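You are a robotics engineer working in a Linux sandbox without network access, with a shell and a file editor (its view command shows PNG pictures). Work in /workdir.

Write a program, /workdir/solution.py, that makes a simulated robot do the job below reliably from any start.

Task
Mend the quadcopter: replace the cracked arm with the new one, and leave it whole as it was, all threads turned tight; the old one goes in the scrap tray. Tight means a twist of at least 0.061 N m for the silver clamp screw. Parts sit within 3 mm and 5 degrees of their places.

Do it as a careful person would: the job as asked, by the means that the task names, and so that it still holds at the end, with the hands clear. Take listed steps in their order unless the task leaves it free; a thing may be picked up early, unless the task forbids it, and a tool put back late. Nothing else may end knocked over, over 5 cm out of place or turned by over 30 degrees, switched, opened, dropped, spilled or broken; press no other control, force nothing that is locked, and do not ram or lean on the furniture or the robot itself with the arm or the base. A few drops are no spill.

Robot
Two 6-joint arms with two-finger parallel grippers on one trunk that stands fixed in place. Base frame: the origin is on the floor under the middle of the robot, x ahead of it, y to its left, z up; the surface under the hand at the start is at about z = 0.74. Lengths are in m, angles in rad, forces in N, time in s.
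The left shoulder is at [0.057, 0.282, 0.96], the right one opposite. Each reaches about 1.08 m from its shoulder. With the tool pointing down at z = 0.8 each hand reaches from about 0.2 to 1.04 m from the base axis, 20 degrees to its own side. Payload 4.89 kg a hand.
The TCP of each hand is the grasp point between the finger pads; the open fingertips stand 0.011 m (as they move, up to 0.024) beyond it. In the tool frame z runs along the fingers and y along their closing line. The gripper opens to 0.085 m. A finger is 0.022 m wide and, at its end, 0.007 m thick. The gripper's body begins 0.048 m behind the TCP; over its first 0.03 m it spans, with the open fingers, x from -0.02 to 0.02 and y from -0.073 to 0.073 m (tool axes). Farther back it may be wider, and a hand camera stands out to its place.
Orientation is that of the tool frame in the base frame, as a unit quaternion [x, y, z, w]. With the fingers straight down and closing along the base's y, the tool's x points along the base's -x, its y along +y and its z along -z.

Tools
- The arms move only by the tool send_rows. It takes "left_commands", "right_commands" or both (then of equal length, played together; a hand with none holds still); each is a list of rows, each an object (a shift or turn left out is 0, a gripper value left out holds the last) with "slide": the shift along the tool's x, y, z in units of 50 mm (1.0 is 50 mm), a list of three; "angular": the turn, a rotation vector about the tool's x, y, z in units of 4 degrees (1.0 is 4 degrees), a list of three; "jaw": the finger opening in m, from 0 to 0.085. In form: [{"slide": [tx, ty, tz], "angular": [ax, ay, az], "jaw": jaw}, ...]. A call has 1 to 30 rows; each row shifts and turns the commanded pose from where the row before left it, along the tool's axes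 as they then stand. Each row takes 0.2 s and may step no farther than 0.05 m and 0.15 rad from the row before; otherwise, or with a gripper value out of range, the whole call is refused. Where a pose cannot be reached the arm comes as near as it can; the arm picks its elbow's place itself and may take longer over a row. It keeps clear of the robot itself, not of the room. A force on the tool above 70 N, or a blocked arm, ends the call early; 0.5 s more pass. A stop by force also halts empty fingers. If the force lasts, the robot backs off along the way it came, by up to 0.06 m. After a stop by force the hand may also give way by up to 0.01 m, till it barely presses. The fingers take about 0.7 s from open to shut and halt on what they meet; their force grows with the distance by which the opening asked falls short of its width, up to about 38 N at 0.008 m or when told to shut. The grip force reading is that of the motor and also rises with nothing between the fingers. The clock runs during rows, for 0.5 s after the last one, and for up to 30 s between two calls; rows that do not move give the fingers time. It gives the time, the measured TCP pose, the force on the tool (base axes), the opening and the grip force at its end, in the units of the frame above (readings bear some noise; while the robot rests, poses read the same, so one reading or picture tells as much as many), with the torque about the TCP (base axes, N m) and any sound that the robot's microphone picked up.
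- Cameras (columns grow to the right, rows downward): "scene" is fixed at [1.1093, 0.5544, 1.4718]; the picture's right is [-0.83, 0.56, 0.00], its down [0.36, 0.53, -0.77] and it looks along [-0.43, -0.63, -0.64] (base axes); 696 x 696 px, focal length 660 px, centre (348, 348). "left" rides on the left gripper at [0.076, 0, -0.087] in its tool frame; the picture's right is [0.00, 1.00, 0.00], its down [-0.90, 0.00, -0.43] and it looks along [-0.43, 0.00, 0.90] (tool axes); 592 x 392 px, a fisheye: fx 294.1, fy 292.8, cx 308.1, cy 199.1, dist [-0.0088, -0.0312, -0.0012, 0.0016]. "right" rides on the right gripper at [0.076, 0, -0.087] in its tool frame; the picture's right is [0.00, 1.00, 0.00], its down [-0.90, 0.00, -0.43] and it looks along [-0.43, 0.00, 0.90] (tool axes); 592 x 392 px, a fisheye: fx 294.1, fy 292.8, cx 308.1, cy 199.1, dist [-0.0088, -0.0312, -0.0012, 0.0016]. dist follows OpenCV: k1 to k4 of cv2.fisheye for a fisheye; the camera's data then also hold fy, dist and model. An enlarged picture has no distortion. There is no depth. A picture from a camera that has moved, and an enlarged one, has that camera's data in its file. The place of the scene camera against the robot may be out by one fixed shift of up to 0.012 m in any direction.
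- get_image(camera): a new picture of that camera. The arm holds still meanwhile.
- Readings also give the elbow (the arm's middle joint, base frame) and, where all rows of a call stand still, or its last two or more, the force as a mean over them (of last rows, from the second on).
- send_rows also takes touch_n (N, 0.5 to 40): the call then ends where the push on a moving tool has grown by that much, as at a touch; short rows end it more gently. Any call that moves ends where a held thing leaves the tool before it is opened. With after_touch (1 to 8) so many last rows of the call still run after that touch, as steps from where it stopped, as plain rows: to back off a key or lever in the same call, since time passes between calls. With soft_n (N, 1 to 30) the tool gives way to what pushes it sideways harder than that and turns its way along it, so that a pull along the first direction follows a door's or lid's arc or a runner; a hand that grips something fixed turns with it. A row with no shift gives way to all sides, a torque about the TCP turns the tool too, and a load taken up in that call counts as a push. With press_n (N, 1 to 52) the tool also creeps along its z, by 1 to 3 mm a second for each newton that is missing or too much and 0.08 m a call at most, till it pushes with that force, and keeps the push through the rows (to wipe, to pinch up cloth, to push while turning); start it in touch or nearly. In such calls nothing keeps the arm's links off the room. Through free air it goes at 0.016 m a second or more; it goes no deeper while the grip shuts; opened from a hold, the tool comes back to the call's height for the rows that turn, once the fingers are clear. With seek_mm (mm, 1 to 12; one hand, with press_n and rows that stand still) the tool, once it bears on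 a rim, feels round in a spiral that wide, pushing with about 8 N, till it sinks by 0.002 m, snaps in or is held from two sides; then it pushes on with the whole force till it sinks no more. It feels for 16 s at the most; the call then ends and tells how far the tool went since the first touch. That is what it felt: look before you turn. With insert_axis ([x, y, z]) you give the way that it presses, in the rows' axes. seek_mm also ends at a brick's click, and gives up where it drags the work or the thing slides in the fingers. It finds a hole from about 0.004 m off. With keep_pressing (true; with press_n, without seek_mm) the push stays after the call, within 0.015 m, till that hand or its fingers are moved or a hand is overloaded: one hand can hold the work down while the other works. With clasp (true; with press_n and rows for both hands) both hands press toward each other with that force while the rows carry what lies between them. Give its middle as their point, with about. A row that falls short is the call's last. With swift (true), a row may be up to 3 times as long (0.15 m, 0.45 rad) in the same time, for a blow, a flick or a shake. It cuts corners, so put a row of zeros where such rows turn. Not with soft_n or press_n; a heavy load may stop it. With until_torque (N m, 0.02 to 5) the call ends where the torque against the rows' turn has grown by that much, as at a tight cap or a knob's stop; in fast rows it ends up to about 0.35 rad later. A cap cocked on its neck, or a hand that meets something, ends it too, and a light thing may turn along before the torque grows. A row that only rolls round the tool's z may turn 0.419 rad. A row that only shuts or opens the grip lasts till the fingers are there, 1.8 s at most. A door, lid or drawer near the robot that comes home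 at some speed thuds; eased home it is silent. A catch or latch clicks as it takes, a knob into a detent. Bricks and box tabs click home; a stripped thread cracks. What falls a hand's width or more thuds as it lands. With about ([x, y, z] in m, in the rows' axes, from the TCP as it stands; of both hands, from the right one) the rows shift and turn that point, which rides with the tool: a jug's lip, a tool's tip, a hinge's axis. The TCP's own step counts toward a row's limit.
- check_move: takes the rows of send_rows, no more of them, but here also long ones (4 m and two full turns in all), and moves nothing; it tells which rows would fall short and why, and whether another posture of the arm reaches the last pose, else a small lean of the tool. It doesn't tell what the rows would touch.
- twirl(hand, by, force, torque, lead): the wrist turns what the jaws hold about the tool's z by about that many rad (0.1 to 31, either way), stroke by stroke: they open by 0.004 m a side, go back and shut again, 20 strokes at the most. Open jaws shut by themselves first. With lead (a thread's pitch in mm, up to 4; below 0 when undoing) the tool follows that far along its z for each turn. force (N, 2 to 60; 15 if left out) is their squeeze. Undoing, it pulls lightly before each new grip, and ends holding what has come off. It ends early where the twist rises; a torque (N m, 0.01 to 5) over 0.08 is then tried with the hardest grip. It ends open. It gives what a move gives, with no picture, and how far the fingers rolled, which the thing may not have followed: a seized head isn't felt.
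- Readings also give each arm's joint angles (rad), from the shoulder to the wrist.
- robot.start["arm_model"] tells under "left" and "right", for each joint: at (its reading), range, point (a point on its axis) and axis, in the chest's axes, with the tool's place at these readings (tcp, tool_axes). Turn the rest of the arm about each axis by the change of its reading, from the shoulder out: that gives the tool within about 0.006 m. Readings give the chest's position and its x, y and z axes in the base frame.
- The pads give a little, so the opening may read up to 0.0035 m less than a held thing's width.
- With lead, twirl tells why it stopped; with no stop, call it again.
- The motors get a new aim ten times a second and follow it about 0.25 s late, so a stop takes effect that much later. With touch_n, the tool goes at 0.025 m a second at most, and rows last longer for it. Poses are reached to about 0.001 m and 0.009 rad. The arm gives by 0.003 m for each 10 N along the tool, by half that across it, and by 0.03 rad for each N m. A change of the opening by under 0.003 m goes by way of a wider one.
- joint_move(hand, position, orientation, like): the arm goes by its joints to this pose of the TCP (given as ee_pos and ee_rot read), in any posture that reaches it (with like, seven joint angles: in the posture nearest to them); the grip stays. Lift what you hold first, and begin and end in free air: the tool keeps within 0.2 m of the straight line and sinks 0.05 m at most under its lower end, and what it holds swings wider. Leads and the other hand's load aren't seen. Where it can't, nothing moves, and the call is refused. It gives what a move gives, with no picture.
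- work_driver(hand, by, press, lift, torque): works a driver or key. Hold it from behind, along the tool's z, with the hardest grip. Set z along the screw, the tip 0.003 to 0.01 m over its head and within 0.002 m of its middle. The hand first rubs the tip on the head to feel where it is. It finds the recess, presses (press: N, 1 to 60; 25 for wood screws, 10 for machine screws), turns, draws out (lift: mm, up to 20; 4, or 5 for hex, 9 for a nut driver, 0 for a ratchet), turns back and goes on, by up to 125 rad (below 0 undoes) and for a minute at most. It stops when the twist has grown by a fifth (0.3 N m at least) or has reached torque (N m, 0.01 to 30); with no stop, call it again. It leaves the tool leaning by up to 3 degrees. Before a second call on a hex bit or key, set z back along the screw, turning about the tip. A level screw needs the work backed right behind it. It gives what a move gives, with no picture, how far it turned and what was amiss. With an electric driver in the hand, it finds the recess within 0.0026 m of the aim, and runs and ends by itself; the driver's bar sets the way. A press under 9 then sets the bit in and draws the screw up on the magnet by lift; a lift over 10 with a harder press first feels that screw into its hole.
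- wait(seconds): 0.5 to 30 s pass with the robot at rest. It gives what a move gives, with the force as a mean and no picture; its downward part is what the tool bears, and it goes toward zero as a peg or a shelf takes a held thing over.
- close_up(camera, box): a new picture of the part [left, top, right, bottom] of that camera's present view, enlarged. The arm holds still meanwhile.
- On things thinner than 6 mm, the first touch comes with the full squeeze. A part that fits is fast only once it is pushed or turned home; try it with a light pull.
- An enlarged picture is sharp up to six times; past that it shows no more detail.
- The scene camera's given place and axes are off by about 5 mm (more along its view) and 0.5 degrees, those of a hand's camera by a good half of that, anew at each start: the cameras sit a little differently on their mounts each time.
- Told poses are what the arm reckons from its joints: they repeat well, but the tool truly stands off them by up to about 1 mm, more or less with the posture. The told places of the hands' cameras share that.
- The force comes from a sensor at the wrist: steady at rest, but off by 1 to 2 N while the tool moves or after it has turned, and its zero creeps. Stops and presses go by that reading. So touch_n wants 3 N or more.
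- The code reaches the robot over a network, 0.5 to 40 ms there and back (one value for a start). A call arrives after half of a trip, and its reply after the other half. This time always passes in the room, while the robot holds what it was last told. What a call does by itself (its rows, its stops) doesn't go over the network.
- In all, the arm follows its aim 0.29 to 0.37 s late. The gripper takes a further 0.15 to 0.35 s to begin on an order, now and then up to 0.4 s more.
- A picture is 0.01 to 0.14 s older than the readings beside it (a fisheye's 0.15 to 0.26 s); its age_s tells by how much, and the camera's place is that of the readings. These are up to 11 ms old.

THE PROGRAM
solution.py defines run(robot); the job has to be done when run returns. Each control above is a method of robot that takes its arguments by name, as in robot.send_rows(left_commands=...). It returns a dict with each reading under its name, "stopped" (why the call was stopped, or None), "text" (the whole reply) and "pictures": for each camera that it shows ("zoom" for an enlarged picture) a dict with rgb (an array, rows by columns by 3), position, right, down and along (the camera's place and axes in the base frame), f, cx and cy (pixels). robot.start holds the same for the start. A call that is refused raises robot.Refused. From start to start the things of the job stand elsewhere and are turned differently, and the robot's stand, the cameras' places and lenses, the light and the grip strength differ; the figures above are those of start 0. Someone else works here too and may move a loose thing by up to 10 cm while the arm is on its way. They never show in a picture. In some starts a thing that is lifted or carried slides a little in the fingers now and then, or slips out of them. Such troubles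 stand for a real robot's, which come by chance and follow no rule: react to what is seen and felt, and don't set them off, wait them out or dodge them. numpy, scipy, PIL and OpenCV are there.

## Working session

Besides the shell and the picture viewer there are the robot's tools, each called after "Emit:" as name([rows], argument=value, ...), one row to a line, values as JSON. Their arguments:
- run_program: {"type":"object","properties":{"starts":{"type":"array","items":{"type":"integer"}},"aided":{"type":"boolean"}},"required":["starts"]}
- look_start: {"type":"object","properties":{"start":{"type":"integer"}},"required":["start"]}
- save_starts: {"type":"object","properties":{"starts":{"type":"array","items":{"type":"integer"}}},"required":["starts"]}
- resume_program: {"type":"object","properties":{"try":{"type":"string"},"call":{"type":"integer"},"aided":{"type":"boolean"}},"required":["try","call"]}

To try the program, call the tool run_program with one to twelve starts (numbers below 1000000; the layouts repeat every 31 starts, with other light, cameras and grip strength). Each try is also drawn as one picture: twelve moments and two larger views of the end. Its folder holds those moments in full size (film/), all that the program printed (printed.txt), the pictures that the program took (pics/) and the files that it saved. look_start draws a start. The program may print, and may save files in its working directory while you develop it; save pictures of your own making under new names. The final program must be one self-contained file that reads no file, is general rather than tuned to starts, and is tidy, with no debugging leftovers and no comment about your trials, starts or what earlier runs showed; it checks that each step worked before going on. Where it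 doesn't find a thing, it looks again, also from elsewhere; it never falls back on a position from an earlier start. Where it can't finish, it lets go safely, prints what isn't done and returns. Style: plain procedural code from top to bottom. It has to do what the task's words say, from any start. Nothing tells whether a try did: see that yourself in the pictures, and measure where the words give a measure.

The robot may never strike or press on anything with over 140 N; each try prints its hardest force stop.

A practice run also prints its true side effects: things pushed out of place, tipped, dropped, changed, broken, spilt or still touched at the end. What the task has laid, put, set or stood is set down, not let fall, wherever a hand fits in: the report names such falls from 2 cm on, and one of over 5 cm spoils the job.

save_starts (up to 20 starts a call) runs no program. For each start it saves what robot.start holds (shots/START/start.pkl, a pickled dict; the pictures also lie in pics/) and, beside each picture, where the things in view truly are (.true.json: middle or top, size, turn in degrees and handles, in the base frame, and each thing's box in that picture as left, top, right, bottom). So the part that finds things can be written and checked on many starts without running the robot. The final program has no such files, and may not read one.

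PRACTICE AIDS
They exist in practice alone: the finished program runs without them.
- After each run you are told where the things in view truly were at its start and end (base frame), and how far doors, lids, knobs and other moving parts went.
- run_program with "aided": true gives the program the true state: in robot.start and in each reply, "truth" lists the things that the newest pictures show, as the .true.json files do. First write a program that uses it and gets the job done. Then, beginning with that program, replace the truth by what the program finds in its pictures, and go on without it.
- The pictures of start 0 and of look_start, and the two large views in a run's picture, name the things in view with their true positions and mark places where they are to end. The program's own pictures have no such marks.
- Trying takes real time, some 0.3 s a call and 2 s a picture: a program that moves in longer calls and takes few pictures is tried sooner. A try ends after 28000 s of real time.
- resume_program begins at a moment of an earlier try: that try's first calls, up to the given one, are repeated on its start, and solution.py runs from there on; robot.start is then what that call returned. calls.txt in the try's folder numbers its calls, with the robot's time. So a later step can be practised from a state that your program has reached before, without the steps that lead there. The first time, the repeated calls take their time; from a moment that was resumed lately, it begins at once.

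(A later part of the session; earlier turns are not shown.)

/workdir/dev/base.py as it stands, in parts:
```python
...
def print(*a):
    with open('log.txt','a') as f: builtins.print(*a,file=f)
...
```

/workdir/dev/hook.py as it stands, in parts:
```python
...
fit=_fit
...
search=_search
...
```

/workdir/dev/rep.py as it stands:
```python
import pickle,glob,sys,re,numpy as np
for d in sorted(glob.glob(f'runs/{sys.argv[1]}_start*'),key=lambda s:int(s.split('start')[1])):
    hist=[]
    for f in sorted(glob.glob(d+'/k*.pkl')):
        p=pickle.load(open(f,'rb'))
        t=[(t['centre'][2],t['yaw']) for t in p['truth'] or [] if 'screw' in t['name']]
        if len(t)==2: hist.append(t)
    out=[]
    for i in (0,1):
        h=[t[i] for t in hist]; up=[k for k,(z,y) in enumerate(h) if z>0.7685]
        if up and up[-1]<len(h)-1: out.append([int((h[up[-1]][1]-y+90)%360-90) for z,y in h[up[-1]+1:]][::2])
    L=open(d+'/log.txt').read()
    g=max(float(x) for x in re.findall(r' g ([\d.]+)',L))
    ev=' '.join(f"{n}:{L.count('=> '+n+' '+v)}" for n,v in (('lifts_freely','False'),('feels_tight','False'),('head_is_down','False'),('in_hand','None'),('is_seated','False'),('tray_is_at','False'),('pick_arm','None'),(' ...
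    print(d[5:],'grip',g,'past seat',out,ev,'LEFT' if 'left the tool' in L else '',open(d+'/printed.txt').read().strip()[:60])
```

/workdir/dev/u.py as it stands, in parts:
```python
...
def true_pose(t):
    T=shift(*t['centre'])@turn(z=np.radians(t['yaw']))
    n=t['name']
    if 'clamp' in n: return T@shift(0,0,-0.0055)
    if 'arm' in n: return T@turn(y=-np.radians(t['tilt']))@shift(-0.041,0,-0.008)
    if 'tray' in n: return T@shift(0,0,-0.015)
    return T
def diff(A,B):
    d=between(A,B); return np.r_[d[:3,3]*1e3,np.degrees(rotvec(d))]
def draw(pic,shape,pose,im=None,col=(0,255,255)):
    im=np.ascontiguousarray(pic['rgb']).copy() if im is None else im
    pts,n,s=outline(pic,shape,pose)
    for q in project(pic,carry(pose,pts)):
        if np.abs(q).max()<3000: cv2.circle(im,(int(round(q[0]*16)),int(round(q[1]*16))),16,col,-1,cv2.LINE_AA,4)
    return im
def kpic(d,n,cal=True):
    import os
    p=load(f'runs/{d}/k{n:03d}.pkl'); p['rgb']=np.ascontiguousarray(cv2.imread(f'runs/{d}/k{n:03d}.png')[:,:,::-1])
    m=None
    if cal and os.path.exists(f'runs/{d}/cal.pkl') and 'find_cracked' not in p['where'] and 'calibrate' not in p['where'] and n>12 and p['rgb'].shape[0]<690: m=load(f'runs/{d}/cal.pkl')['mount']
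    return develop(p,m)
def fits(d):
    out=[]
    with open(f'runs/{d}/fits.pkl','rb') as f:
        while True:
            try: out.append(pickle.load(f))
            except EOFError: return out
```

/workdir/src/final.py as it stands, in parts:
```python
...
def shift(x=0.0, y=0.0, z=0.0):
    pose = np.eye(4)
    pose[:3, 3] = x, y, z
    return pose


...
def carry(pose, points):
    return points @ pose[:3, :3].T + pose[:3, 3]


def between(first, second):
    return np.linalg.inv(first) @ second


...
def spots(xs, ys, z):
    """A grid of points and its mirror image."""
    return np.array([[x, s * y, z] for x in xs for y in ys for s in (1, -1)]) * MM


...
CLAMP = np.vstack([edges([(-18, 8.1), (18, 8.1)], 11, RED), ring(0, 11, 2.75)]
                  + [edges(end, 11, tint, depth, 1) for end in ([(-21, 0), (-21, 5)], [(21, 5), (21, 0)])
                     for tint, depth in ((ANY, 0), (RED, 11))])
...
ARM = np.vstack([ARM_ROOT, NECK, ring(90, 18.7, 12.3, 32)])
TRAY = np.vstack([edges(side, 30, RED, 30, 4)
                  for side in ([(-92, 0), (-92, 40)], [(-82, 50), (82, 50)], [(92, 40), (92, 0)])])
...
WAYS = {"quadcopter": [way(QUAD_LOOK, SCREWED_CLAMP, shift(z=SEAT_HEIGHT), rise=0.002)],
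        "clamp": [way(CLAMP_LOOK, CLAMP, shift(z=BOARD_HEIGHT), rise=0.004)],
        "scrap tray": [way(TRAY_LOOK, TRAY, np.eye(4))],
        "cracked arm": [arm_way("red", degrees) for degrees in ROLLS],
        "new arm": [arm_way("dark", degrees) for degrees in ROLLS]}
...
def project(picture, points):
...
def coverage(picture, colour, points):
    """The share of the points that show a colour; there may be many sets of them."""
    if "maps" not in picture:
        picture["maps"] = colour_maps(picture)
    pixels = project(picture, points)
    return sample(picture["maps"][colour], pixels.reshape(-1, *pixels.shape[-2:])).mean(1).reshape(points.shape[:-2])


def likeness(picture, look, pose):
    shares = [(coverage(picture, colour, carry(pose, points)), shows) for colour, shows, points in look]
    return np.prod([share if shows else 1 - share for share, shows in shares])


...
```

Emit:
run_program(starts=[6,7,8,10,12,14,15,16,18,19,20,21], aided=true)

```text
start 6: the program ran to its end; ended at 963 s after 511 calls; force stops 0; side effects: none; picture: runs/014_start6/film.png
truly, at the start (base frame, m): new arm middle [0.638, 0.006, 0.761], turned -51.0 degrees; red arm clamp middle [0.895, 0.125, 0.769], turned 180.0 degrees; silver clamp screw middle [0.908, 0.125, 0.766], turned -135.0 degrees; silver clamp screw middle [0.882, 0.125, 0.766], turned -135.0 degrees; cracked arm middle [0.854, 0.125, 0.772], turned 180.0 degrees; scrap tray top [0.777, -0.119, 0.744], turned -121.0 degrees; scrap tray middle [0.777, -0.119, 0.755], turned -121.0 degrees
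truly, at the end (base frame, m): new arm middle [0.693, 0.128, 0.761], turned -14.0 degrees; red arm clamp middle [0.895, 0.204, 0.751], turned -178.0 degrees; silver clamp screw middle [0.908, 0.204, 0.759], turned -8.0 degrees; silver clamp screw middle [0.882, 0.203, 0.759], turned 147.0 degrees; cracked arm middle [0.779, -0.125, 0.765], turned 59.0 degrees; scrap tray top [0.781, -0.121, 0.744], turned -121.0 degrees; scrap tray middle [0.781, -0.121, 0.755], turned -121.0 degrees; long-range quadcopter middle [0.964, 0.125, 0.778], turned -135.0 degrees
Stopped, as the new arm does not sit in its place. Not done: fit the new arm, put the clamp back, tighten the screws.

start 7: the program ran to its end; ended at 599 s after 300 calls; force stops 0; side effects: none; picture: runs/014_start7/film.png
truly, at the start (base frame, m): new arm middle [0.623, -0.002, 0.761], turned -114.0 degrees; red arm clamp middle [0.824, 0.054, 0.769], turned 180.0 degrees; cracked arm middle [0.783, 0.054, 0.772], turned 180.0 degrees; scrap tray top [0.76, -0.175, 0.744], turned 26.0 degrees; scrap tray middle [0.76, -0.175, 0.755], turned 26.0 degrees; yellow hex driver middle [1.045, 0.192, 0.815], turned -135.0 degrees; long-range quadcopter middle [0.893, 0.054, 0.778], turned -135.0 degrees
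truly, at the end (base frame, m): new arm middle [0.783, 0.055, 0.772], turned 180.0 degrees; red arm clamp middle [0.824, 0.055, 0.769], turned 180.0 degrees; silver clamp screw middle [0.837, 0.055, 0.766], turned 7.0 degrees; silver clamp screw middle [0.811, 0.055, 0.766], turned 7.0 degrees; cracked arm middle [0.757, -0.175, 0.765], turned 25.0 degrees; scrap tray top [0.76, -0.175, 0.744], turned 26.0 degrees; long-range quadcopter middle [0.893, 0.054, 0.778], turned -136.0 degrees; yellow hex driver middle [1.045, 0.192, 0.815], turned -135.0 degrees; scrap tray middle [0.76, -0.175, 0.755], turned 26.0 degrees; leaflet middle [1.034, -0.191, 0.873], turned -137.0 degrees
The new arm is fitted, both screws are tight and the cracked arm lies in the tray.

start 8: the program ran to its end; ended at 921 s after 591 calls; force stops 0; side effects: none; picture: runs/014_start8/film.png
truly, at the start (base frame, m): new arm middle [0.629, -0.016, 0.761], turned 120.0 degrees; red arm clamp middle [0.824, 0.054, 0.769], turned 180.0 degrees; silver clamp screw middle [0.837, 0.054, 0.766], turned -135.0 degrees; silver clamp screw middle [0.811, 0.054, 0.766], turned -135.0 degrees; cracked arm middle [0.783, 0.054, 0.772], turned 180.0 degrees; scrap tray top [0.793, -0.19, 0.744], turned -135.0 degrees; scrap tray middle [0.793, -0.19, 0.755], turned -135.0 degrees
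truly, at the end (base frame, m): new arm middle [0.624, 0.05, 0.761], turned -22.0 degrees; red arm clamp middle [0.824, 0.131, 0.751], turned -180.0 degrees; silver clamp screw middle [0.837, 0.132, 0.759], turned 20.0 degrees; silver clamp screw middle [0.811, 0.131, 0.759], turned 44.0 degrees; cracked arm middle [0.793, -0.207, 0.756], turned 42.0 degrees; scrap tray top [0.793, -0.19, 0.744], turned -135.0 degrees; long-range quadcopter middle [0.893, 0.054, 0.778], turned -134.0 degrees; scrap tray middle [0.793, -0.19, 0.755], turned -135.0 degrees
Stopped, as the new arm does not sit in its place. Not done: fit the new arm, put the clamp back, tighten the screws.

start 10: the program ran to its end; ended at 804 s after 399 calls; force stops 0; side effects: none; picture: runs/014_start10/film.png
truly, at the start (base frame, m): new arm middle [0.65, -0.105, 0.766], turned 71.0 degrees; red arm clamp middle [0.644, 0.071, 0.769], turned -135.0 degrees; silver clamp screw middle [0.653, 0.08, 0.766], turned -90.0 degrees; silver clamp screw middle [0.635, 0.062, 0.766], turned -90.0 degrees; cracked arm middle [0.615, 0.042, 0.772], turned -135.0 degrees; scrap tray top [0.784, -0.132, 0.744], turned -93.0 degrees; yellow hex driver middle [0.703, 0.325, 0.815], turned -90.0 degrees; scrap tray middle [0.784, -0.132, 0.755], turned -93.0 degrees; long-range quadcopter middle [0.693, 0.12, 0.778], turned -90.0 degrees
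truly, at the end (base frame, m): new arm middle [0.617, 0.041, 0.772], turned -134.0 degrees; red arm clamp middle [0.645, 0.07, 0.769], turned -134.0 degrees; silver clamp screw middle [0.654, 0.08, 0.766], turned 54.0 degrees; silver clamp screw middle [0.636, 0.061, 0.766], turned 77.0 degrees; cracked arm middle [0.785, -0.125, 0.765], turned -93.0 degrees; scrap tray top [0.784, -0.132, 0.744], turned -93.0 degrees; long-range quadcopter middle [0.693, 0.12, 0.778], turned -89.0 degrees; yellow hex driver middle [0.703, 0.325, 0.815], turned -90.0 degrees; scrap tray middle [0.784, -0.132, 0.755], turned -93.0 degrees; leaflet middle [0.963, 0.131, 0.873], turned -88.0 degrees
The new arm is fitted, both screws are tight and the cracked arm lies in the tray.

start 12: the program ran to its end; ended at 838 s after 466 calls; force stops 0; side effects: none; picture: runs/014_start12/film.png
truly, at the start (base frame, m): new arm middle [0.657, -0.077, 0.766], turned -179.0 degrees; red arm clamp middle [0.824, 0.054, 0.769], turned 180.0 degrees; silver clamp screw middle [0.837, 0.054, 0.766], turned -135.0 degrees; silver clamp screw middle [0.811, 0.054, 0.766], turned -135.0 degrees; cracked arm middle [0.783, 0.054, 0.772], turned 180.0 degrees; scrap tray top [0.779, -0.189, 0.744], turned -143.0 degrees; scrap tray middle [0.779, -0.189, 0.755], turned -143.0 degrees; yellow hex driver middle [1.045, 0.192, 0.815], turned -135.0 degrees; long-range quadcopter middle [0.893, 0.054, 0.778], turned -135.0 degrees
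truly, at the end (base frame, m): new arm middle [0.783, 0.056, 0.772], turned 179.0 degrees; red arm clamp middle [0.824, 0.055, 0.769], turned 179.0 degrees; silver clamp screw middle [0.837, 0.055, 0.766], turned 23.0 degrees; silver clamp screw middle [0.811, 0.055, 0.766], turned 17.0 degrees; cracked arm middle [0.782, -0.19, 0.765], turned 37.0 degrees; scrap tray top [0.783, -0.192, 0.744], turned -144.0 degrees; long-range quadcopter middle [0.893, 0.054, 0.778], turned -136.0 degrees; scrap tray middle [0.783, -0.192, 0.755], turned -144.0 degrees; leaflet middle [1.079, -0.138, 0.873], turned -135.0 degrees
The new arm is fitted, both screws are tight and the cracked arm lies in the tray.

start 14: the program ran to its end; ended at 720 s after 375 calls; force stops 0; side effects: none; picture: runs/014_start14/film.png
truly, at the start (base frame, m): new arm middle [0.703, 0.005, 0.761], turned -7.0 degrees; red arm clamp middle [0.895, 0.125, 0.769], turned 180.0 degrees; silver clamp screw middle [0.882, 0.125, 0.766], turned -135.0 degrees; cracked arm middle [0.854, 0.125, 0.772], turned 180.0 degrees; scrap tray top [0.827, -0.098, 0.744], turned 43.0 degrees; scrap tray middle [0.827, -0.098, 0.755], turned 43.0 degrees
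truly, at the end (base frame, m): new arm middle [0.693, 0.13, 0.761], turned -13.0 degrees; red arm clamp middle [0.897, 0.204, 0.751], turned -177.0 degrees; silver clamp screw middle [0.909, 0.206, 0.759], turned 55.0 degrees; silver clamp screw middle [0.884, 0.205, 0.759], turned 55.0 degrees; cracked arm middle [0.825, -0.09, 0.756], turned 42.0 degrees; scrap tray top [0.827, -0.097, 0.744], turned 43.0 degrees; scrap tray middle [0.827, -0.097, 0.755], turned 43.0 degrees; long-range quadcopter middle [0.964, 0.125, 0.778], turned -136.0 degrees
Stopped, as the new arm does not sit in its place. Not done: fit the new arm, put the clamp back, tighten the screws.

start 15: the program ran to its end; ended at 700 s after 352 calls; force stops 0; side effects: none; picture: runs/014_start15/film.png
truly, at the start (base frame, m): new arm middle [0.76, 0.001, 0.761], turned -33.0 degrees; red arm clamp middle [0.859, 0.09, 0.769], turned 180.0 degrees; silver clamp screw middle [0.872, 0.09, 0.766], turned -135.0 degrees; silver clamp screw middle [0.846, 0.09, 0.766], turned -135.0 degrees; cracked arm middle [0.818, 0.09, 0.772], turned 180.0 degrees; scrap tray top [0.789, -0.179, 0.744], turned -132.0 degrees; scrap tray middle [0.789, -0.179, 0.755], turned -132.0 degrees
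truly, at the end (base frame, m): new arm middle [0.819, 0.091, 0.772], turned 180.0 degrees; red arm clamp middle [0.86, 0.091, 0.769], turned -1.0 degrees; silver clamp screw middle [0.847, 0.091, 0.766], turned -173.0 degrees; silver clamp screw middle [0.873, 0.091, 0.766], turned 108.0 degrees; cracked arm middle [0.793, -0.192, 0.756], turned 48.0 degrees; scrap tray top [0.789, -0.179, 0.744], turned -132.0 degrees; long-range quadcopter middle [0.929, 0.09, 0.778], turned -136.0 degrees; yellow hex driver middle [1.081, 0.227, 0.815], turned -135.0 degrees; leaflet middle [1.071, -0.14, 0.873], turned -135.0 degrees; scrap tray middle [0.789, -0.179, 0.755], turned -132.0 degrees
The new arm is fitted, both screws are tight and the cracked arm lies in the tray.

start 16: the program ran to its end; ended at 819 s after 437 calls; force stops 0; side effects: none; picture: runs/014_start16/film.png
truly, at the start (base frame, m): new arm middle [0.608, -0.085, 0.761], turned -60.0 degrees; red arm clamp middle [0.824, 0.054, 0.769], turned 180.0 degrees; silver clamp screw middle [0.837, 0.054, 0.766], turned -135.0 degrees; silver clamp screw middle [0.811, 0.054, 0.766], turned -135.0 degrees; cracked arm middle [0.783, 0.054, 0.772], turned 180.0 degrees; scrap tray top [0.762, -0.191, 0.744], turned -148.0 degrees; scrap tray middle [0.762, -0.191, 0.755], turned -148.0 degrees; yellow hex driver middle [1.045, 0.192, 0.815], turned -135.0 degrees; long-range quadcopter middle [0.893, 0.054, 0.778], turned -135.0 degrees
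truly, at the end (base frame, m): new arm middle [0.624, 0.051, 0.761], turned -22.0 degrees; red arm clamp middle [0.823, 0.131, 0.751], turned -180.0 degrees; silver clamp screw middle [0.837, 0.131, 0.759], turned 48.0 degrees; silver clamp screw middle [0.811, 0.132, 0.759], turned 25.0 degrees; cracked arm middle [0.756, -0.18, 0.756], turned 32.0 degrees; scrap tray top [0.762, -0.191, 0.744], turned -148.0 degrees; scrap tray middle [0.762, -0.191, 0.755], turned -148.0 degrees; long-range quadcopter middle [0.893, 0.054, 0.778], turned -134.0 degrees
Stopped, as the new arm does not sit in its place. Not done: fit the new arm, put the clamp back, tighten the screws.

start 18: the program ran to its end; ended at 545 s after 214 calls; force stops 0; side effects: none; picture: runs/014_start18/film.png
truly, at the start (base frame, m): new arm middle [0.686, 0.053, 0.761], turned 121.0 degrees; red arm clamp middle [0.859, 0.09, 0.769], turned 180.0 degrees; silver clamp screw middle [0.872, 0.09, 0.766], turned -135.0 degrees; silver clamp screw middle [0.846, 0.09, 0.766], turned -135.0 degrees; cracked arm middle [0.818, 0.09, 0.772], turned 180.0 degrees; scrap tray top [0.796, -0.186, 0.744], turned -112.0 degrees; scrap tray middle [0.796, -0.186, 0.755], turned -112.0 degrees
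truly, at the end (base frame, m): new arm middle [0.653, 0.031, 0.752], turned 129.0 degrees; red arm clamp middle [0.859, 0.168, 0.751], turned 180.0 degrees; silver clamp screw middle [0.873, 0.168, 0.759], turned 49.0 degrees; silver clamp screw middle [0.847, 0.168, 0.759], turned 46.0 degrees; cracked arm middle [0.789, -0.182, 0.79], turned -31.0 degrees; scrap tray top [0.797, -0.186, 0.744], turned -112.0 degrees; scrap tray middle [0.797, -0.186, 0.755], turned -112.0 degrees; long-range quadcopter middle [0.928, 0.09, 0.778], turned -135.0 degrees; leaflet middle [1.16, -0.057, 0.873], turned -137.0 degrees
Stopped, as the cracked arm does not lie in the tray. Not done: lay the cracked arm in the tray, fit the new arm, put the clamp back, tighten the screws.

start 19: the program ran to its end; ended at 659 s after 344 calls; force stops 0; side effects: none; picture: runs/014_start19/film.png
truly, at the start (base frame, m): new arm middle [0.619, -0.074, 0.761], turned 16.0 degrees; red arm clamp middle [0.824, -0.016, 0.769], turned 180.0 degrees; silver clamp screw middle [0.837, -0.016, 0.766], turned -135.0 degrees; silver clamp screw middle [0.811, -0.016, 0.766], turned -135.0 degrees; cracked arm middle [0.783, -0.016, 0.772], turned 180.0 degrees; scrap tray top [0.748, -0.249, 0.744], turned -145.0 degrees; scrap tray middle [0.748, -0.249, 0.755], turned -145.0 degrees; long-range quadcopter middle [0.893, -0.016, 0.778], turned -135.0 degrees
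truly, at the end (base frame, m): new arm middle [0.783, -0.018, 0.772], turned -180.0 degrees; red arm clamp middle [0.824, -0.017, 0.769], turned -180.0 degrees; silver clamp screw middle [0.837, -0.017, 0.766], turned 10.0 degrees; silver clamp screw middle [0.811, -0.017, 0.766], turned 8.0 degrees; cracked arm middle [0.742, -0.242, 0.756], turned 36.0 degrees; long-range quadcopter middle [0.893, -0.017, 0.778], turned -135.0 degrees; yellow hex driver middle [1.045, 0.121, 0.815], turned -135.0 degrees; scrap tray middle [0.748, -0.249, 0.755], turned -145.0 degrees; leaflet middle [1.048, -0.239, 0.873], turned -134.0 degrees
The new arm is fitted, both screws are tight and the cracked arm lies in the tray.

start 20: the program ran to its end; ended at 774 s after 351 calls; force stops 0; side effects: none; picture: runs/014_start20/film.png
truly, at the start (base frame, m): new arm middle [0.664, -0.105, 0.761], turned 96.0 degrees; red arm clamp middle [0.859, 0.019, 0.769], turned 180.0 degrees; silver clamp screw middle [0.872, 0.019, 0.766], turned -135.0 degrees; silver clamp screw middle [0.846, 0.019, 0.766], turned -135.0 degrees; cracked arm middle [0.818, 0.019, 0.772], turned 180.0 degrees; scrap tray top [0.789, -0.219, 0.744], turned -135.0 degrees; scrap tray middle [0.789, -0.219, 0.755], turned -135.0 degrees
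truly, at the end (base frame, m): new arm middle [0.819, 0.019, 0.772], turned -180.0 degrees; red arm clamp middle [0.86, 0.018, 0.769], turned -180.0 degrees; silver clamp screw middle [0.873, 0.019, 0.766], turned 13.0 degrees; silver clamp screw middle [0.847, 0.019, 0.766], turned 2.0 degrees; cracked arm middle [0.785, -0.223, 0.765], turned 41.0 degrees; scrap tray top [0.786, -0.215, 0.744], turned -135.0 degrees; long-range quadcopter middle [0.929, 0.019, 0.778], turned -135.0 degrees; yellow hex driver middle [1.08, 0.157, 0.815], turned -135.0 degrees; scrap tray middle [0.786, -0.215, 0.755], turned -135.0 degrees; leaflet middle [1.075, -0.2, 0.873], turned -134.0 degrees
The new arm is fitted, both screws are tight and the cracked arm lies in the tray.

start 21: the program ran to its end; ended at 643 s after 316 calls; force stops 0; side effects: none; picture: runs/014_start21/film.png
truly, at the start (base frame, m): new arm middle [0.687, -0.065, 0.761], turned 78.0 degrees; red arm clamp middle [0.859, 0.09, 0.769], turned 180.0 degrees; silver clamp screw middle [0.872, 0.09, 0.766], turned -135.0 degrees; silver clamp screw middle [0.846, 0.09, 0.766], turned -135.0 degrees; cracked arm middle [0.818, 0.09, 0.772], turned 180.0 degrees; scrap tray top [0.778, -0.162, 0.744], turned -145.0 degrees; scrap tray middle [0.778, -0.162, 0.755], turned -145.0 degrees
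truly, at the end (base frame, m): new arm middle [0.819, 0.092, 0.772], turned 179.0 degrees; red arm clamp middle [0.86, 0.091, 0.769], turned 179.0 degrees; silver clamp screw middle [0.873, 0.091, 0.766], turned -2.0 degrees; silver clamp screw middle [0.847, 0.091, 0.766], turned -13.0 degrees; cracked arm middle [0.783, -0.171, 0.756], turned 35.0 degrees; scrap tray top [0.778, -0.162, 0.744], turned -145.0 degrees; long-range quadcopter middle [0.929, 0.09, 0.778], turned -136.0 degrees; yellow hex driver middle [1.081, 0.227, 0.815], turned -135.0 degrees; scrap tray middle [0.778, -0.162, 0.755], turned -145.0 degrees; leaflet middle [1.131, -0.097, 0.873], turned -137.0 degrees
The new arm is fitted, both screws are tight and the cracked arm lies in the tray.
```

```bash
cd /workdir; python dev/rep.py 014; cat > dev/ev.sh <<'E'
#!/bin/sh
# ev.sh run from to : condensed events
awk -v a=${2:-0} -v b=${3:-9999} '/^[0-9]/{n=$1} n>=a&&n<=b{ if($0~/^   (=>|FORCED|fit ARM|fit CLAMP)/){sub(/ moved .* at /," at "); print n,$0} else if($2~/set_jaw$/){for(i=1;i<=NF;i++) if($i=="w") print n,$2,"w",$(i+1)} else if($0~/left the tool|thud/) print n,$2,"LOST/THUD"}' runs/$1/log.txt | tr -s ' ' | cut -c1-${W:-110}
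E
chmod +x dev/ev.sh; grep -n FORCED runs/014_start{6,8,14,16,18}/log.txt | cut -c6-; dev/ev.sh 014_start14 330
```

```text
014_start6 grip 35.5 past seat [[-3, -3, -3, -3, -3, -3, -3, -3, -3, -3, -3, -3, -3, -3, -3, -3, -3, -3, -3], [-3, -3, -3, -3, -3, -3, -3, -3, -3, -3, -3, -3, -3, -3, -3, -3, -3, -3, -3]] lifts_freely:3 tray_is_at:1 LEFT Stopped, as the new arm does not sit in its place. Not done:
014_start7 grip 32.6 past seat [[35, 35], [37]]  LEFT The new arm is fitted, both screws are tight and the cracked
014_start8 grip 29.7 past seat [[1, 1, 1, 1, 1, 1, 1, 1, 1, 1, 1, 1, 1, 1, 1, 1, 1, 1, 1, 1, 1, 1, 1, 1, 1, 1, 1, 1, 1, 1, 1, 1, 1, 1, 1, 1, 1, 1, 1, 1, 1, 1, 1, 1, 1, 1, 1, 1, 1, 1, 1, 1, 1, 1, 1, 1, 1, 1, 1, 1, 1, 1, 1, 1, 1, 1, 1, 1, 1, 1, 1, 1, 1, 1, 1, 1, 1, 1, 1, 1, 1, 1, 1, 1, 1, 1, 1, 1, 1, 1, 1, 1, 1, 1, 1, 1, 1, 1], [1, 1, 1, 1, 1, 1, 1, 1, 1, 1, 1, 1, 1, 1, 1, 1, 1, 1, 1, 1, 1, 1, 1, 1, 1, 1, 1, 1, 1, 1, 1, 1, 1, 1, 1, 1, 1, 1, 1, 1, 1, 1, 1, 1, 1, 1, 1, 1, 1, 1, 1, 1, 1, 1, 1, 1, 1, 1, 1, 1, 1, 1, 1, 1, 1, 1, 1, 1, 1, 1, 1, 1, 1, 1, 1, 1, 1, 1, 1, 1, 1, 1, 1, 1, 1, 1, 1, 1, 1, 1, 1, 1, 1, 1, 1, 1, 1, 1]] lifts_freely:1 LEFT Stopped, as the new arm does not sit in its place. Not done:
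014_start10 grip 41.4 past seat [[47, 47], [48]] tray_is_at:3 LEFT The new arm is fitted, both screws are tight and the cracked
014_start12 grip 23.5 past seat [[22, 22], [26]] pick_arm:2 LEFT The new arm is fitted, both screws are tight and the cracked
014_start14 grip 44.4 past seat [[-4, -4, -4, -4, -4, -4, -4, -4, -4, -4, -4, -4, -4, -4, -4, -4, -4, -4, -4, -4, -4, -4, -4, -4, -4, -4, -4, -4, -4, -4, -4], [-3, -3, -3, -3, -3, -3, -3, -3, -3, -3, -3, -3, -3, -3, -3, -3, -3, -3, -3, -3, -3, -3, -3, -3, -3, -3, -3, -3, -3, -3, -3]]   Stopped, as the new arm does not sit in its place. Not done:
014_start15 grip 39.5 past seat [[45], [41, 41]] lifts_freely:1 tray_is_at:1 pick_arm:1  The new arm is fitted, both screws are tight and the cracked
014_start16 grip 43.5 past seat [[0, 0, 0, 0, 0, 0, 0, 0, 0, 0], [1, 1, 1, 1, 1, 1, 1, 1, 1, 1]] lifts_freely:2 pick_arm:1  Stopped, as the new arm does not sit in its place. Not done:
014_start18 grip 21.7 past seat [[1, 1, 1, 1, 1, 1, 1, 1, 1, 1, 1, 1, 1, 1, 1, 1, 1, 1, 1, 1, 1], [0, 0, 0, 0, 0, 0, 0, 0, 0, 0, 0, 0, 0, 0, 0, 0, 0, 0, 0, 0, 0]] tray_is_at:7  Stopped, as the cracked arm does not lie in the tray. Not do
014_start19 grip 29.8 past seat [[33, 33], [36]]  LEFT The new arm is fitted, both screws are tight and the cracked
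014_start20 grip 26.7 past seat [[31, 30], [34]] tray_is_at:5  The new arm is fitted, both screws are tight and the cracked
014_start21 grip 42.5 past seat [[45, 45], [49]] lifts_freely:1 pick_arm:1  The new arm is fitted, both screws are tight and the cracked
014_start6/log.txt:223:   FORCED DROP scrap_cracked_arm [153 135 53]
014_start6/log.txt:354:   FORCED DROP fit_new_arm [221 -4 54]
014_start8/log.txt:134:   FORCED DROP scrap_cracked_arm [84 171 54]
014_start8/log.txt:241:   FORCED DROP fit_new_arm [114 0 54]
014_start14/log.txt:129:   FORCED DROP scrap_cracked_arm [86 188 53]
014_start14/log.txt:223:   FORCED DROP fit_new_arm [220 -5 54]
014_start16/log.txt:134:   FORCED DROP scrap_cracked_arm [108 1 54]
014_start16/log.txt:261:   FORCED DROP fit_new_arm [230 -13 54]
014_start18/log.txt:130:   FORCED DROP scrap_cracked_arm [108 189 53]
330 fit ARM-48 share 0.53 at [653.1 139.1 762.7] ERR [-0.4 -1.1 14.1] [2.1 4.8 0.3]
330 fit ARM-48 share 0.52 at [703.5 126.9 766.5] ERR [51.5 -0.7 12.4] [-7.1 -2.6 -179.4]
331 fit ARM share 0.96 at [655.1 138.6 749.0] ERR [0.2 -1.0 0.3] [-0.1 -1.2 0.4]
331 fit ARM share 0.65 at [707.6 125.9 754.3] ERR [54.4 -0.7 -0.1] [-0.0 0.1 -179.6]
333 fit ARM share 0.96 at [655.7 138.9 747.9] ERR [0.5 -0.6 -0.9] [-0.1 -1.2 0.3]
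333 => grip_places [-12, 0, 15, 36, 45, 51, 57] 
335 fit ARM share 0.94 at [655.2 139.1 748.6] ERR [0.1 -0.6 -0.2] [-0.2 0.3 0.3]
341 fit_new_arm/pick_arm/set_jaw w 16.1
343 => lifts_freely True 
344 => pick_arm [12.3 0.0 -17.8] [0.0 -0.2 0.0] 
350 fit_new_arm/release/set_jaw w 26.4
354 fit ARM share 0.94 at [656.5 138.3 748.9] ERR [0.5 -0.6 0.1] [-0.2 -1.2 -0.5]
354 fit ARM share 0.63 at [709.1 125.7 754.1] ERR [54.9 -1.0 -0.4] [-0.6 0.0 179.6]
356 fit ARM share 0.96 at [656.6 138.6 748.0] ERR [0.5 -0.3 -0.8] [-0.2 -1.1 -0.5]
356 => grip_places [-12, 0, 15, 36, 45, 51, 57] 
358 fit ARM share 0.94 at [656.0 138.6 748.7] ERR [0.0 -0.4 -0.1] [-0.3 0.4 -0.5]
364 fit_new_arm/pick_arm/set_jaw w 16.1
366 => lifts_freely True 
367 => pick_arm [12.5 0.0 -17.6] [0.0 -0.1 0.0] 
373 fit_new_arm/release/set_jaw w 26.4
```

```bash
cd /workdir; sed -i 's/\]\[::2\])/][-1:])/' dev/rep.py; grep -n "FORCED\|left the tool" runs/014_start15/log.txt | cut -c1-100; grep -o "red\[[^]]*\]/[-0-9]*/[0-9]*" runs/014_start15/log.txt | uniq -c | tr '\n' ';'; echo; grep "put_clamp_back" runs/014_start15/log.txt | cut -c1-130 | head -20; grep "stand_arm_up/set_jaw" runs/014_*/log.txt | awk '{print $1,$(NF-4)}' | tr '\n' ' ' | sed 's/runs.014_start//g;s/.log.txt//g'
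```

```text
131:   FORCED DROP scrap_cracked_arm [74 0 54]
280:   FORCED DROP fit_new_arm [195 5 54]
      9 red[859 90 769]/180/0;      1 red[860 90 769]/180/0;      2 red[860 91 770]/179/0;     77 red[859 167 751]/174/0;      1 red[860 91 793]/-1/1;      3 red[860 91 770]/-1/0;      2 red[860 91 769]/0/0;      1 red[860 91 769]/-1/0;
283 put_clamp_back/grip_clamp/arrive t 524.1 p [859.1 167.7 803.5] F [-0.4 -0.9 0.3] Tz 0.0 w 26.0 g 0.0 j6 0.042  
284 put_clamp_back/grip_clamp/lower t 527.8 p [858.7 167.9 773.3] F [-0.9 0.2 1.3] Tz 0.01 w 26.0 g 0.1 j6 0.042 {'touch_n': 3} 
285 put_clamp_back/grip_clamp/set_jaw t 529.1 p [858.7 167.9 773.4] F [-1.1 -0.3 0.8] Tz -0.01 w 16.0 g 38.5 j6 0.042  
286 put_clamp_back/rise t 531.7 p [859.0 168.0 815.2] F [0.0 0.1 -0.7] Tz 0.01 w 16.0 g 39.1 j6 0.042  
287 put_clamp_back t 535.8 p [859.9 91.8 815.3] F [-0.4 1.0 -0.4] Tz -0.01 w 16.0 g 39.2 j6 -2.918  
288 put_clamp_back/in_hand/zoom PIC left TRUTH new[819 91 772]/179/0 red[860 91 793]/-1/1 sil[846 91 790]/-128/1 sil[872 91 790]/1
289 put_clamp_back/lower_onto_pin/arrive t 537.2 p [859.8 90.6 808.2] F [0.6 1.5 -0.9] Tz -0.03 w 16.0 g 38.6 j6 -2.925  
290 put_clamp_back/lower_onto_pin/arrive t 538.6 p [860.9 90.8 807.1] F [-0.2 1.1 0.4] Tz -0.02 w 16.0 g 39.1 j6 -2.929  
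291 put_clamp_back/lower_onto_pin/arrive t 539.9 p [859.9 90.6 808.1] F [0.1 1.6 -0.6] Tz -0.04 w 16.0 g 39.2 j6 -2.916  
292 put_clamp_back/lower_onto_pin/lower t 542.4 p [859.8 90.8 791.8] F [0.1 -0.1 0.6] Tz 0.02 w 16.0 g 38.5 j6 -2.925 {'touch_n': 
293 put_clamp_back/release/set_jaw t 543.7 p [859.8 90.8 791.8] F [-0.8 0.4 0.5] Tz 0.03 w 26.4 g 0.1 j6 -2.925  
294 put_clamp_back/release/rise t 545.4 p [859.8 91.2 831.1] F [0.8 0.6 -0.3] Tz 0.01 w 26.4 g 0.0 j6 -2.927  
295 put_clamp_back t 546.8 p [829.5 92.0 829.4] F [0.1 -0.2 0.6] Tz 0.02 w 26.4 g 0.0 j6 -2.911  
10:282 28.0 12:294 28.1 12:354 28.1 14:158 27.9 15:194 28.0 19:229 28.1 21:204 28.1 6:410 28.0 7:181 28.1 8:200 28.1 8:374 28.1 8:416 28.1 
```

View /workdir/runs/014_start18/film.png

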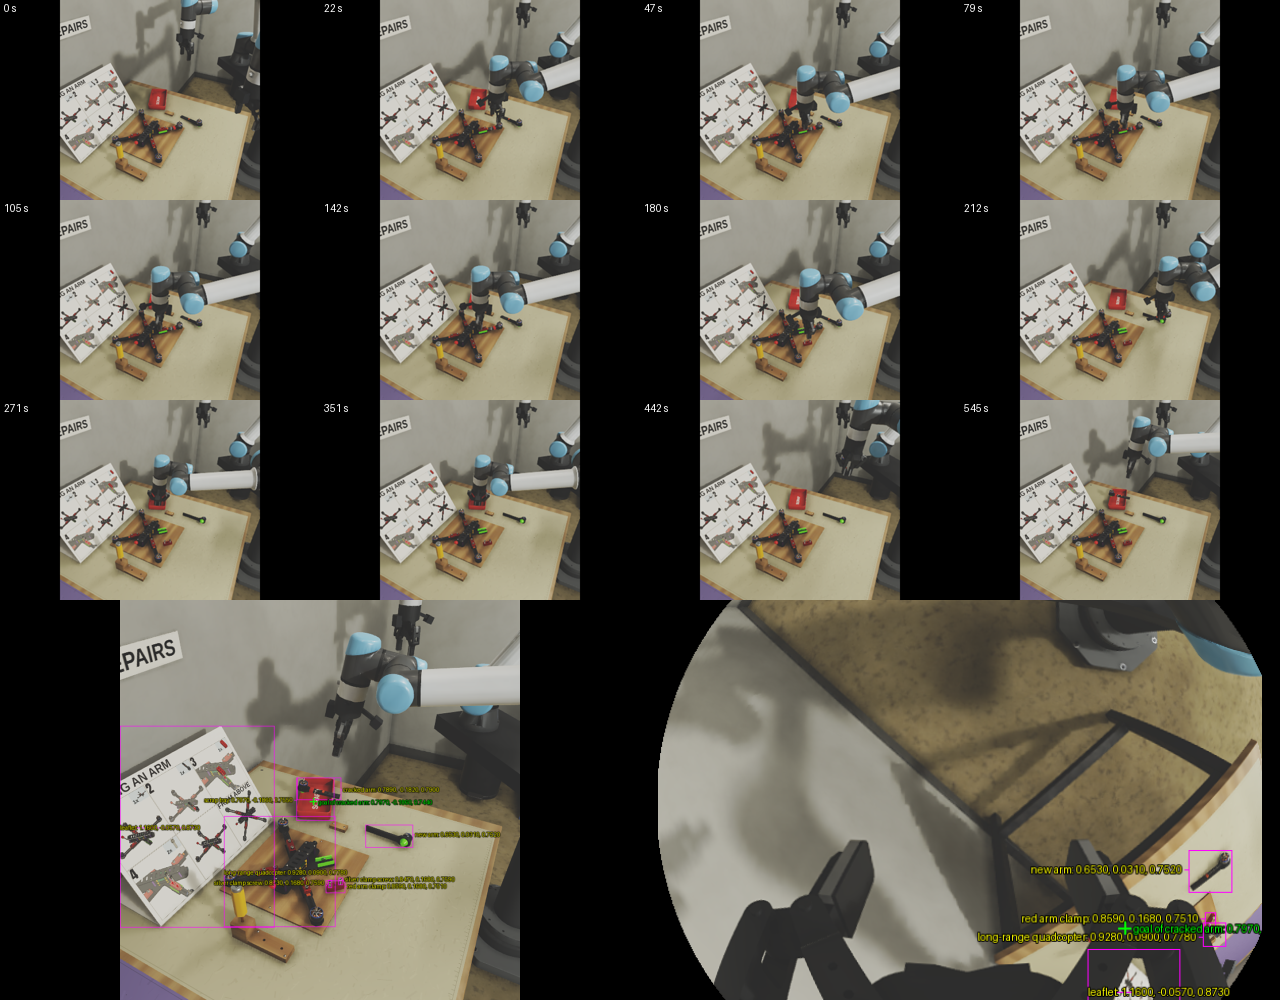

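```bash
cd /workdir; python - <<'E'
import sys,re; sys.path.insert(0,'dev')
from u import *
ims=[]
for d in sorted(glob.glob('runs/014_*')):
    d=d[5:]; seen=0
    for f in fits(d):
        if 'tray_is_at' in (f['where'] or ''):
            p=kpic(d,f['id']); tray=f['guess']; floor=carry(tray,spots(range(-60,21,10),[25,32,39],4)); c=coverage(p,'red',floor); off=between(tray,f['pose'])[1,3]
            ok=f['share']>0.25 and abs(off)<0.008 and c>0.6
            t=[true_pose(t) for t in p['truth'] if 'tray' in t['name'] and 'centre' in t]
            if not ok:
                seen+=1
                if seen<3:
                    print(d,f['id'],round(f['share'],2),round(off*1e3),c.round(2),diff(t[0],tray).round() if t else '')
                    im=draw(p,TRAY,f['pose'])
                    for q in project(p,floor): cv2.circle(im,(int(q[0]),int(q[1])),1,(255,255,0),-1)
                    ims.append(im)
ims=ims[:6]
while len(ims)<6: ims.append(ims[0]*0)
cv2.imwrite('dev/t.png',np.vstack([np.hstack(ims[:3]),np.hstack(ims[3:])])[:,:,::-1])
E
grep -A3 "find_clamp.*PIC" runs/014_start15/log.txt | cut -c1-150 | head -12
```

```text
014_start10 130 0.28 2 0.52 [ 2. -2.  0.  0. -0. -0.]
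014_start10 143 0.28 2 0.53 [ 2. -2.  0. -0. -0. -0.]
014_start15 124 0.19 0 0.99 [   0.   -1.    0.    0.   -0. -180.]
014_start18 127 0.27 0 0.38 [-0. -1. -0. -0. -0. -0.]
014_start18 140 0.28 0 0.3 [ 0. -1. -0. -0. -0. -0.]
014_start20 126 0.24 3 1.0 [  1.   3.  -0.   0.   0. 180.]
014_start20 139 0.24 2 1.0 [  1.   3.  -0.   0.   0. 180.]
014_start6 214 0.26 -5 0.49 [   0.   -6.   -0.   -0.   -0. -180.]
235 find_clamp/measure/zoom PIC left TRUTH new[819 91 772]/179/0 red[859 167 751]/174/0 sil[872 164 760]/46/11 sil[847 168 760]/-18/12 cra[793 -192 75
   fit CLAMP share 0.38 moved [-6.3 2.3 0.2] [-0.0 -0.0 -5.7] at [867.7 167.2 769.2] ERR [-8.6 -1.1 23.7] [-0.0 0.1 0.2]
236 locate/survey/travel t 474.0 p [855.1 170.7 1069.8] F [-0.9 -0.8 0.1] Tz 0.01 w 26.0 g 0.1 j6 0.005  
237 locate/survey/snap PIC left TRUTH new[819 91 772]/179/0 red[859 167 751]/174/0 sil[872 164 760]/46/11 sil[847 168 760]/-18/12 cra[793 -192 756]/48
--
240 find_clamp/locate/zoom PIC left TRUTH new[819 91 772]/179/0 red[859 167 751]/174/0 sil[872 164 760]/46/11 sil[847 168 760]/-18/12 cra[793 -192 756
   fit CLAMP share 0.13 moved [-6.2 -1.2 -1.3] [0.0 -0.0 -1.8] at [783.6 -143.7 744.8] ERR [42.5 316.8 -0.7] [0.0 -0.0 0.2]
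   fit CLAMP share 0.13 moved [6.2 1.2 -1.3] [-0.0 0.0 -1.8] at [783.6 -143.7 744.8] ERR [42.5 316.8 -0.7] [0.0 0.0 -179.8]
241 find_clamp/locate/likely_places PIC scene TRUTH new[819 91 772]/179/0 red[859 167 751]/174/0 sil[872 164 760]/46/11 sil[847 168 760]/-18/12 cra[79
   search clamp0 [868 160 746] yaw -8 like 0.98
242 locate/survey/travel t 480.2 p [856.8 162.0 1070.2] F [-1.6 -1.0 0.2] Tz 0.04 w 26.0 g 0.1 j6 -0.005  
243 locate/survey/snap PIC left TRUTH new[819 91 772]/179/0 red[859 167 751]/174/0 sil[872 164 760]/46/11 sil[847 168 760]/-18/12 cra[793 -192 756]/48
```

View /workdir/dev/t.png

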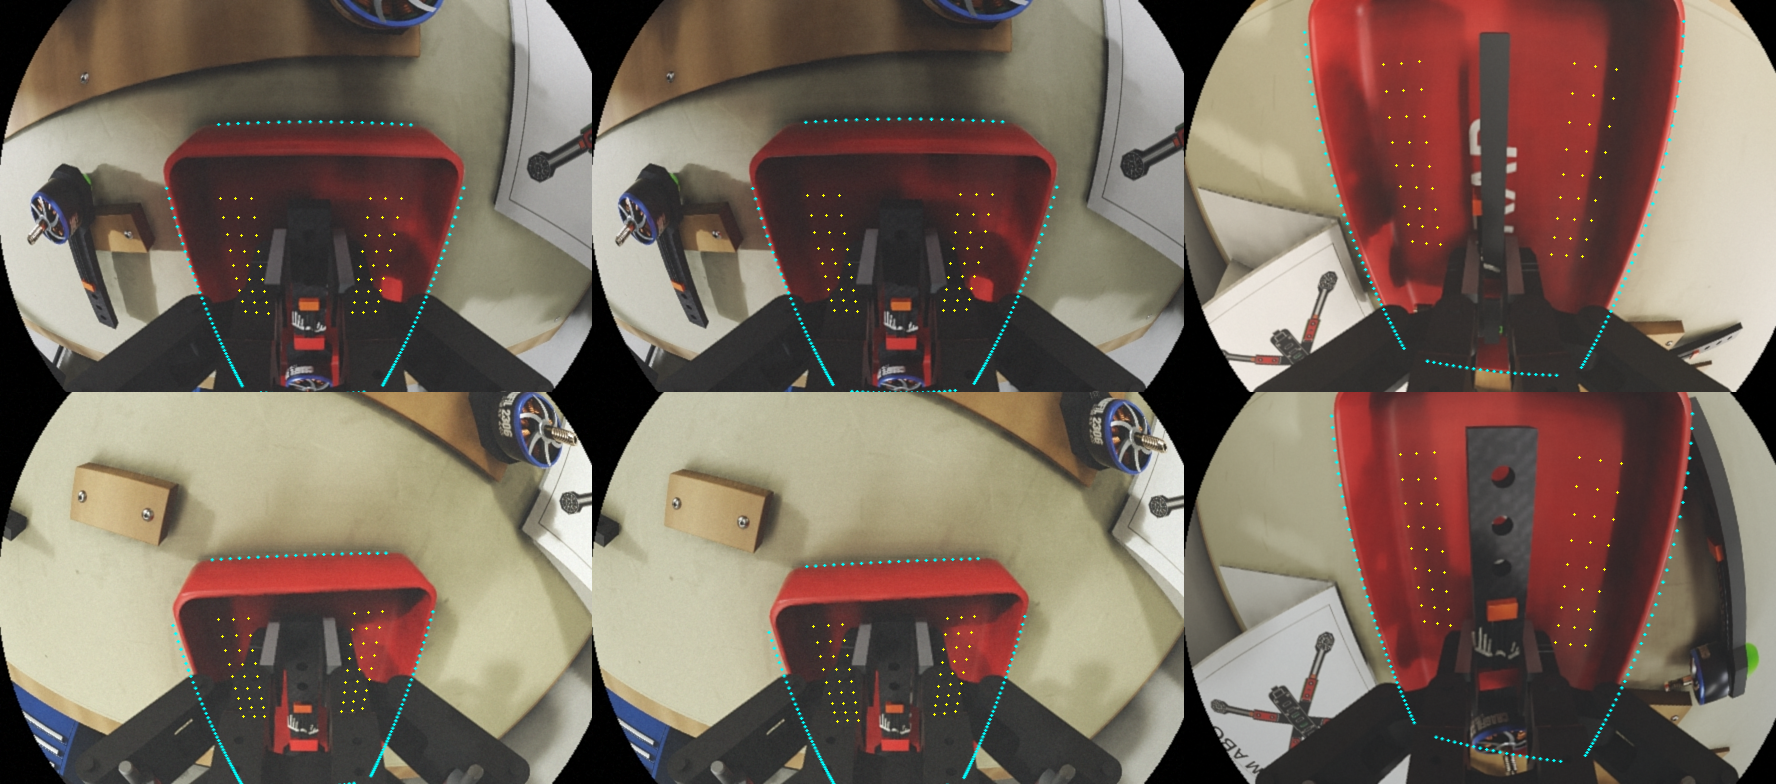

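```bash
cd /workdir; grep "set_clamp_aside" runs/014_start15/log.txt | cut -c1-220 | tail -9; grep -n "left the tool" runs/014_*/log.txt | awk '{print $1,$2}' | sed 's/runs.014_start//g;s/.log.txt//g' | tr '\n' ';'; python - <<'E'
import sys,re; sys.path.insert(0,'dev')
from u import *
for d in sorted(glob.glob('runs/01[14]_*')):
    d=d[5:]; F=[f for f in fits(d) if f['name']=='TRAY' and 'find_tray' in f['where']][-1]
    z=kpic(d,F['id']); p=kpic(d,F['id']-1); t=[t for t in p['truth'] if t['name']=='cracked arm' and 'centre' in t]
    if not t: continue
    t=t[0]; seen=[]
    for w in WAYS['cracked arm']:
        G=search(p,w.look,shift(z=0.74)@w.resting,t['centre'],0.15,{})
        if G is not None: seen.append((likeness(p,w.look,G),G,w))
    seen.sort(key=lambda s:-s[0]); R=[]
    for L,G,w in seen[:3]:
        P,s=fit(z,w.shape,G,0.012,0.15,**w.play); R.append((s*likeness(p,w.look,P),L,w,P))
    if not R: print(d,'none'); continue
    sc,L,w,P=max(R,key=lambda r:r[0]); print(d,t['tilt'],round(np.degrees(w.angle)),f'{L:.2f} {sc:.2f}',((P@shift(0.041))[:2,3]*1e3-np.array(t['centre'][:2])*1e3).round(),end=' | ')
E
```

```text
68 set_clamp_aside/grip_clamp/lower t 166.0 p [860.0 91.8 792.5] F [0.7 -0.5 0.5] Tz 0.0 w 25.6 g 0.1 j6 -2.927 {'touch_n': 3} 
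69 set_clamp_aside/grip_clamp/set_jaw t 167.5 p [860.0 91.5 792.6] F [0.4 -1.3 0.4] Tz 0.01 w 16.0 g 39.2 j6 -2.927  
70 set_clamp_aside/lifts_freely t 169.1 p [860.0 91.5 792.6] F [0.3 -1.3 0.4] Tz 0.01 w 16.0 g 39.1 j6 -2.927  
71 set_clamp_aside/lifts_freely t 171.8 p [859.9 91.4 800.0] F [-0.4 -0.4 -0.3] Tz -0.01 w 16.0 g 39.4 j6 -2.927  
72 set_clamp_aside/rise t 173.9 p [859.7 91.2 820.9] F [0.2 -0.7 -0.9] Tz -0.02 w 16.0 g 38.8 j6 -2.927  
73 set_clamp_aside t 177.1 p [861.4 169.5 796.6] F [-1.2 0.1 14.5] Tz 0.0 w 0.0 g 28.7 j6 -3.0  
74 set_clamp_aside/lower t 178.2 p [861.3 169.6 797.0] F [0.3 -0.2 2.4] Tz -0.02 w 0.0 g 31.7 j6 -3.0 {'touch_n': 3} ['stopped in row 3 (left hand): the force on the tool changed by as much as w']
75 set_clamp_aside/release/set_jaw t 179.6 p [861.3 170.0 797.3] F [-0.4 -0.2 3.6] Tz -0.02 w 10.0 g 0.1 j6 -3.002  
76 set_clamp_aside/release/rise t 181.5 p [860.5 170.2 846.0] F [-0.3 -0.8 -0.2] Tz -0.02 w 10.0 g 0.1 j6 -3.002  
10:293:197 fit_new_arm/set_down/lower;10:372:244 fit_new_arm/seat_new_arm/carry_arm;12:470:319 fit_new_arm/seat_new_arm/carry_arm;12:672:456 tighten_screws/drive_screw/stroke;19:169:117 scrap_cracked_arm/carry_arm;19:217:145 scrap_cracked_arm/carry_arm;19:306:194 fit_new_arm/pick_arm/rise;6:576:399 locate/survey/travel;7:429:287 tighten_screws/drive_screw/stroke;8:670:361 locate/survey/travel;8:698:375 fit_new_arm/stand_arm_up;011_start0 6 0 0.48 0.40 [-0.  1.] | 011_start1 6 0 0.57 0.31 [-0.  0.] | 011_start10 95 48 0.20 0.00 [133.  83.] | 011_start11 6 0 0.69 0.46 [-0. -2.] | 011_start13 6 0 0.64 0.54 [-1.  1.] | 011_start17 6 0 0.61 0.57 [1. 1.] | 011_start2 6 0 0.58 0.52 [2. 2.] | 011_start22 6 0 0.62 0.52 [-1. -1.] | 011_start3 6 0 0.75 0.63 [-0.  1.] | 011_start4 6 0 0.60 0.56 [0. 3.] | 011_start5 6 0 0.68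 0.53 [1. 1.] | 011_start9 6 0 0.46 0.34 [-1. -1.] | 014_start10 6 0 0.69 0.51 [-2. -3.] | 014_start12 6 0 0.69 0.52 [1. 4.] | 014_start14 92 93 0.85 0.36 [-6.  8.] | 014_start15 92 93 0.74 0.35 [-7.  9.] | 014_start16 92 -93 0.71 0.33 [  7. -10.] | 014_start18 none
014_start19 92 -93 0.74 0.30 [ 10. -11.] | 014_start20 6 0 0.63 0.51 [1. 0.] | 014_start21 92 93 0.76 0.41 [-5. 12.] | 014_start6 6 0 0.63 0.47 [-1.  2.] | 014_start7 6 0 0.51 0.46 [-1.  2.] | 014_start8 92 93 0.76 0.37 [-7.  9.] | 
```

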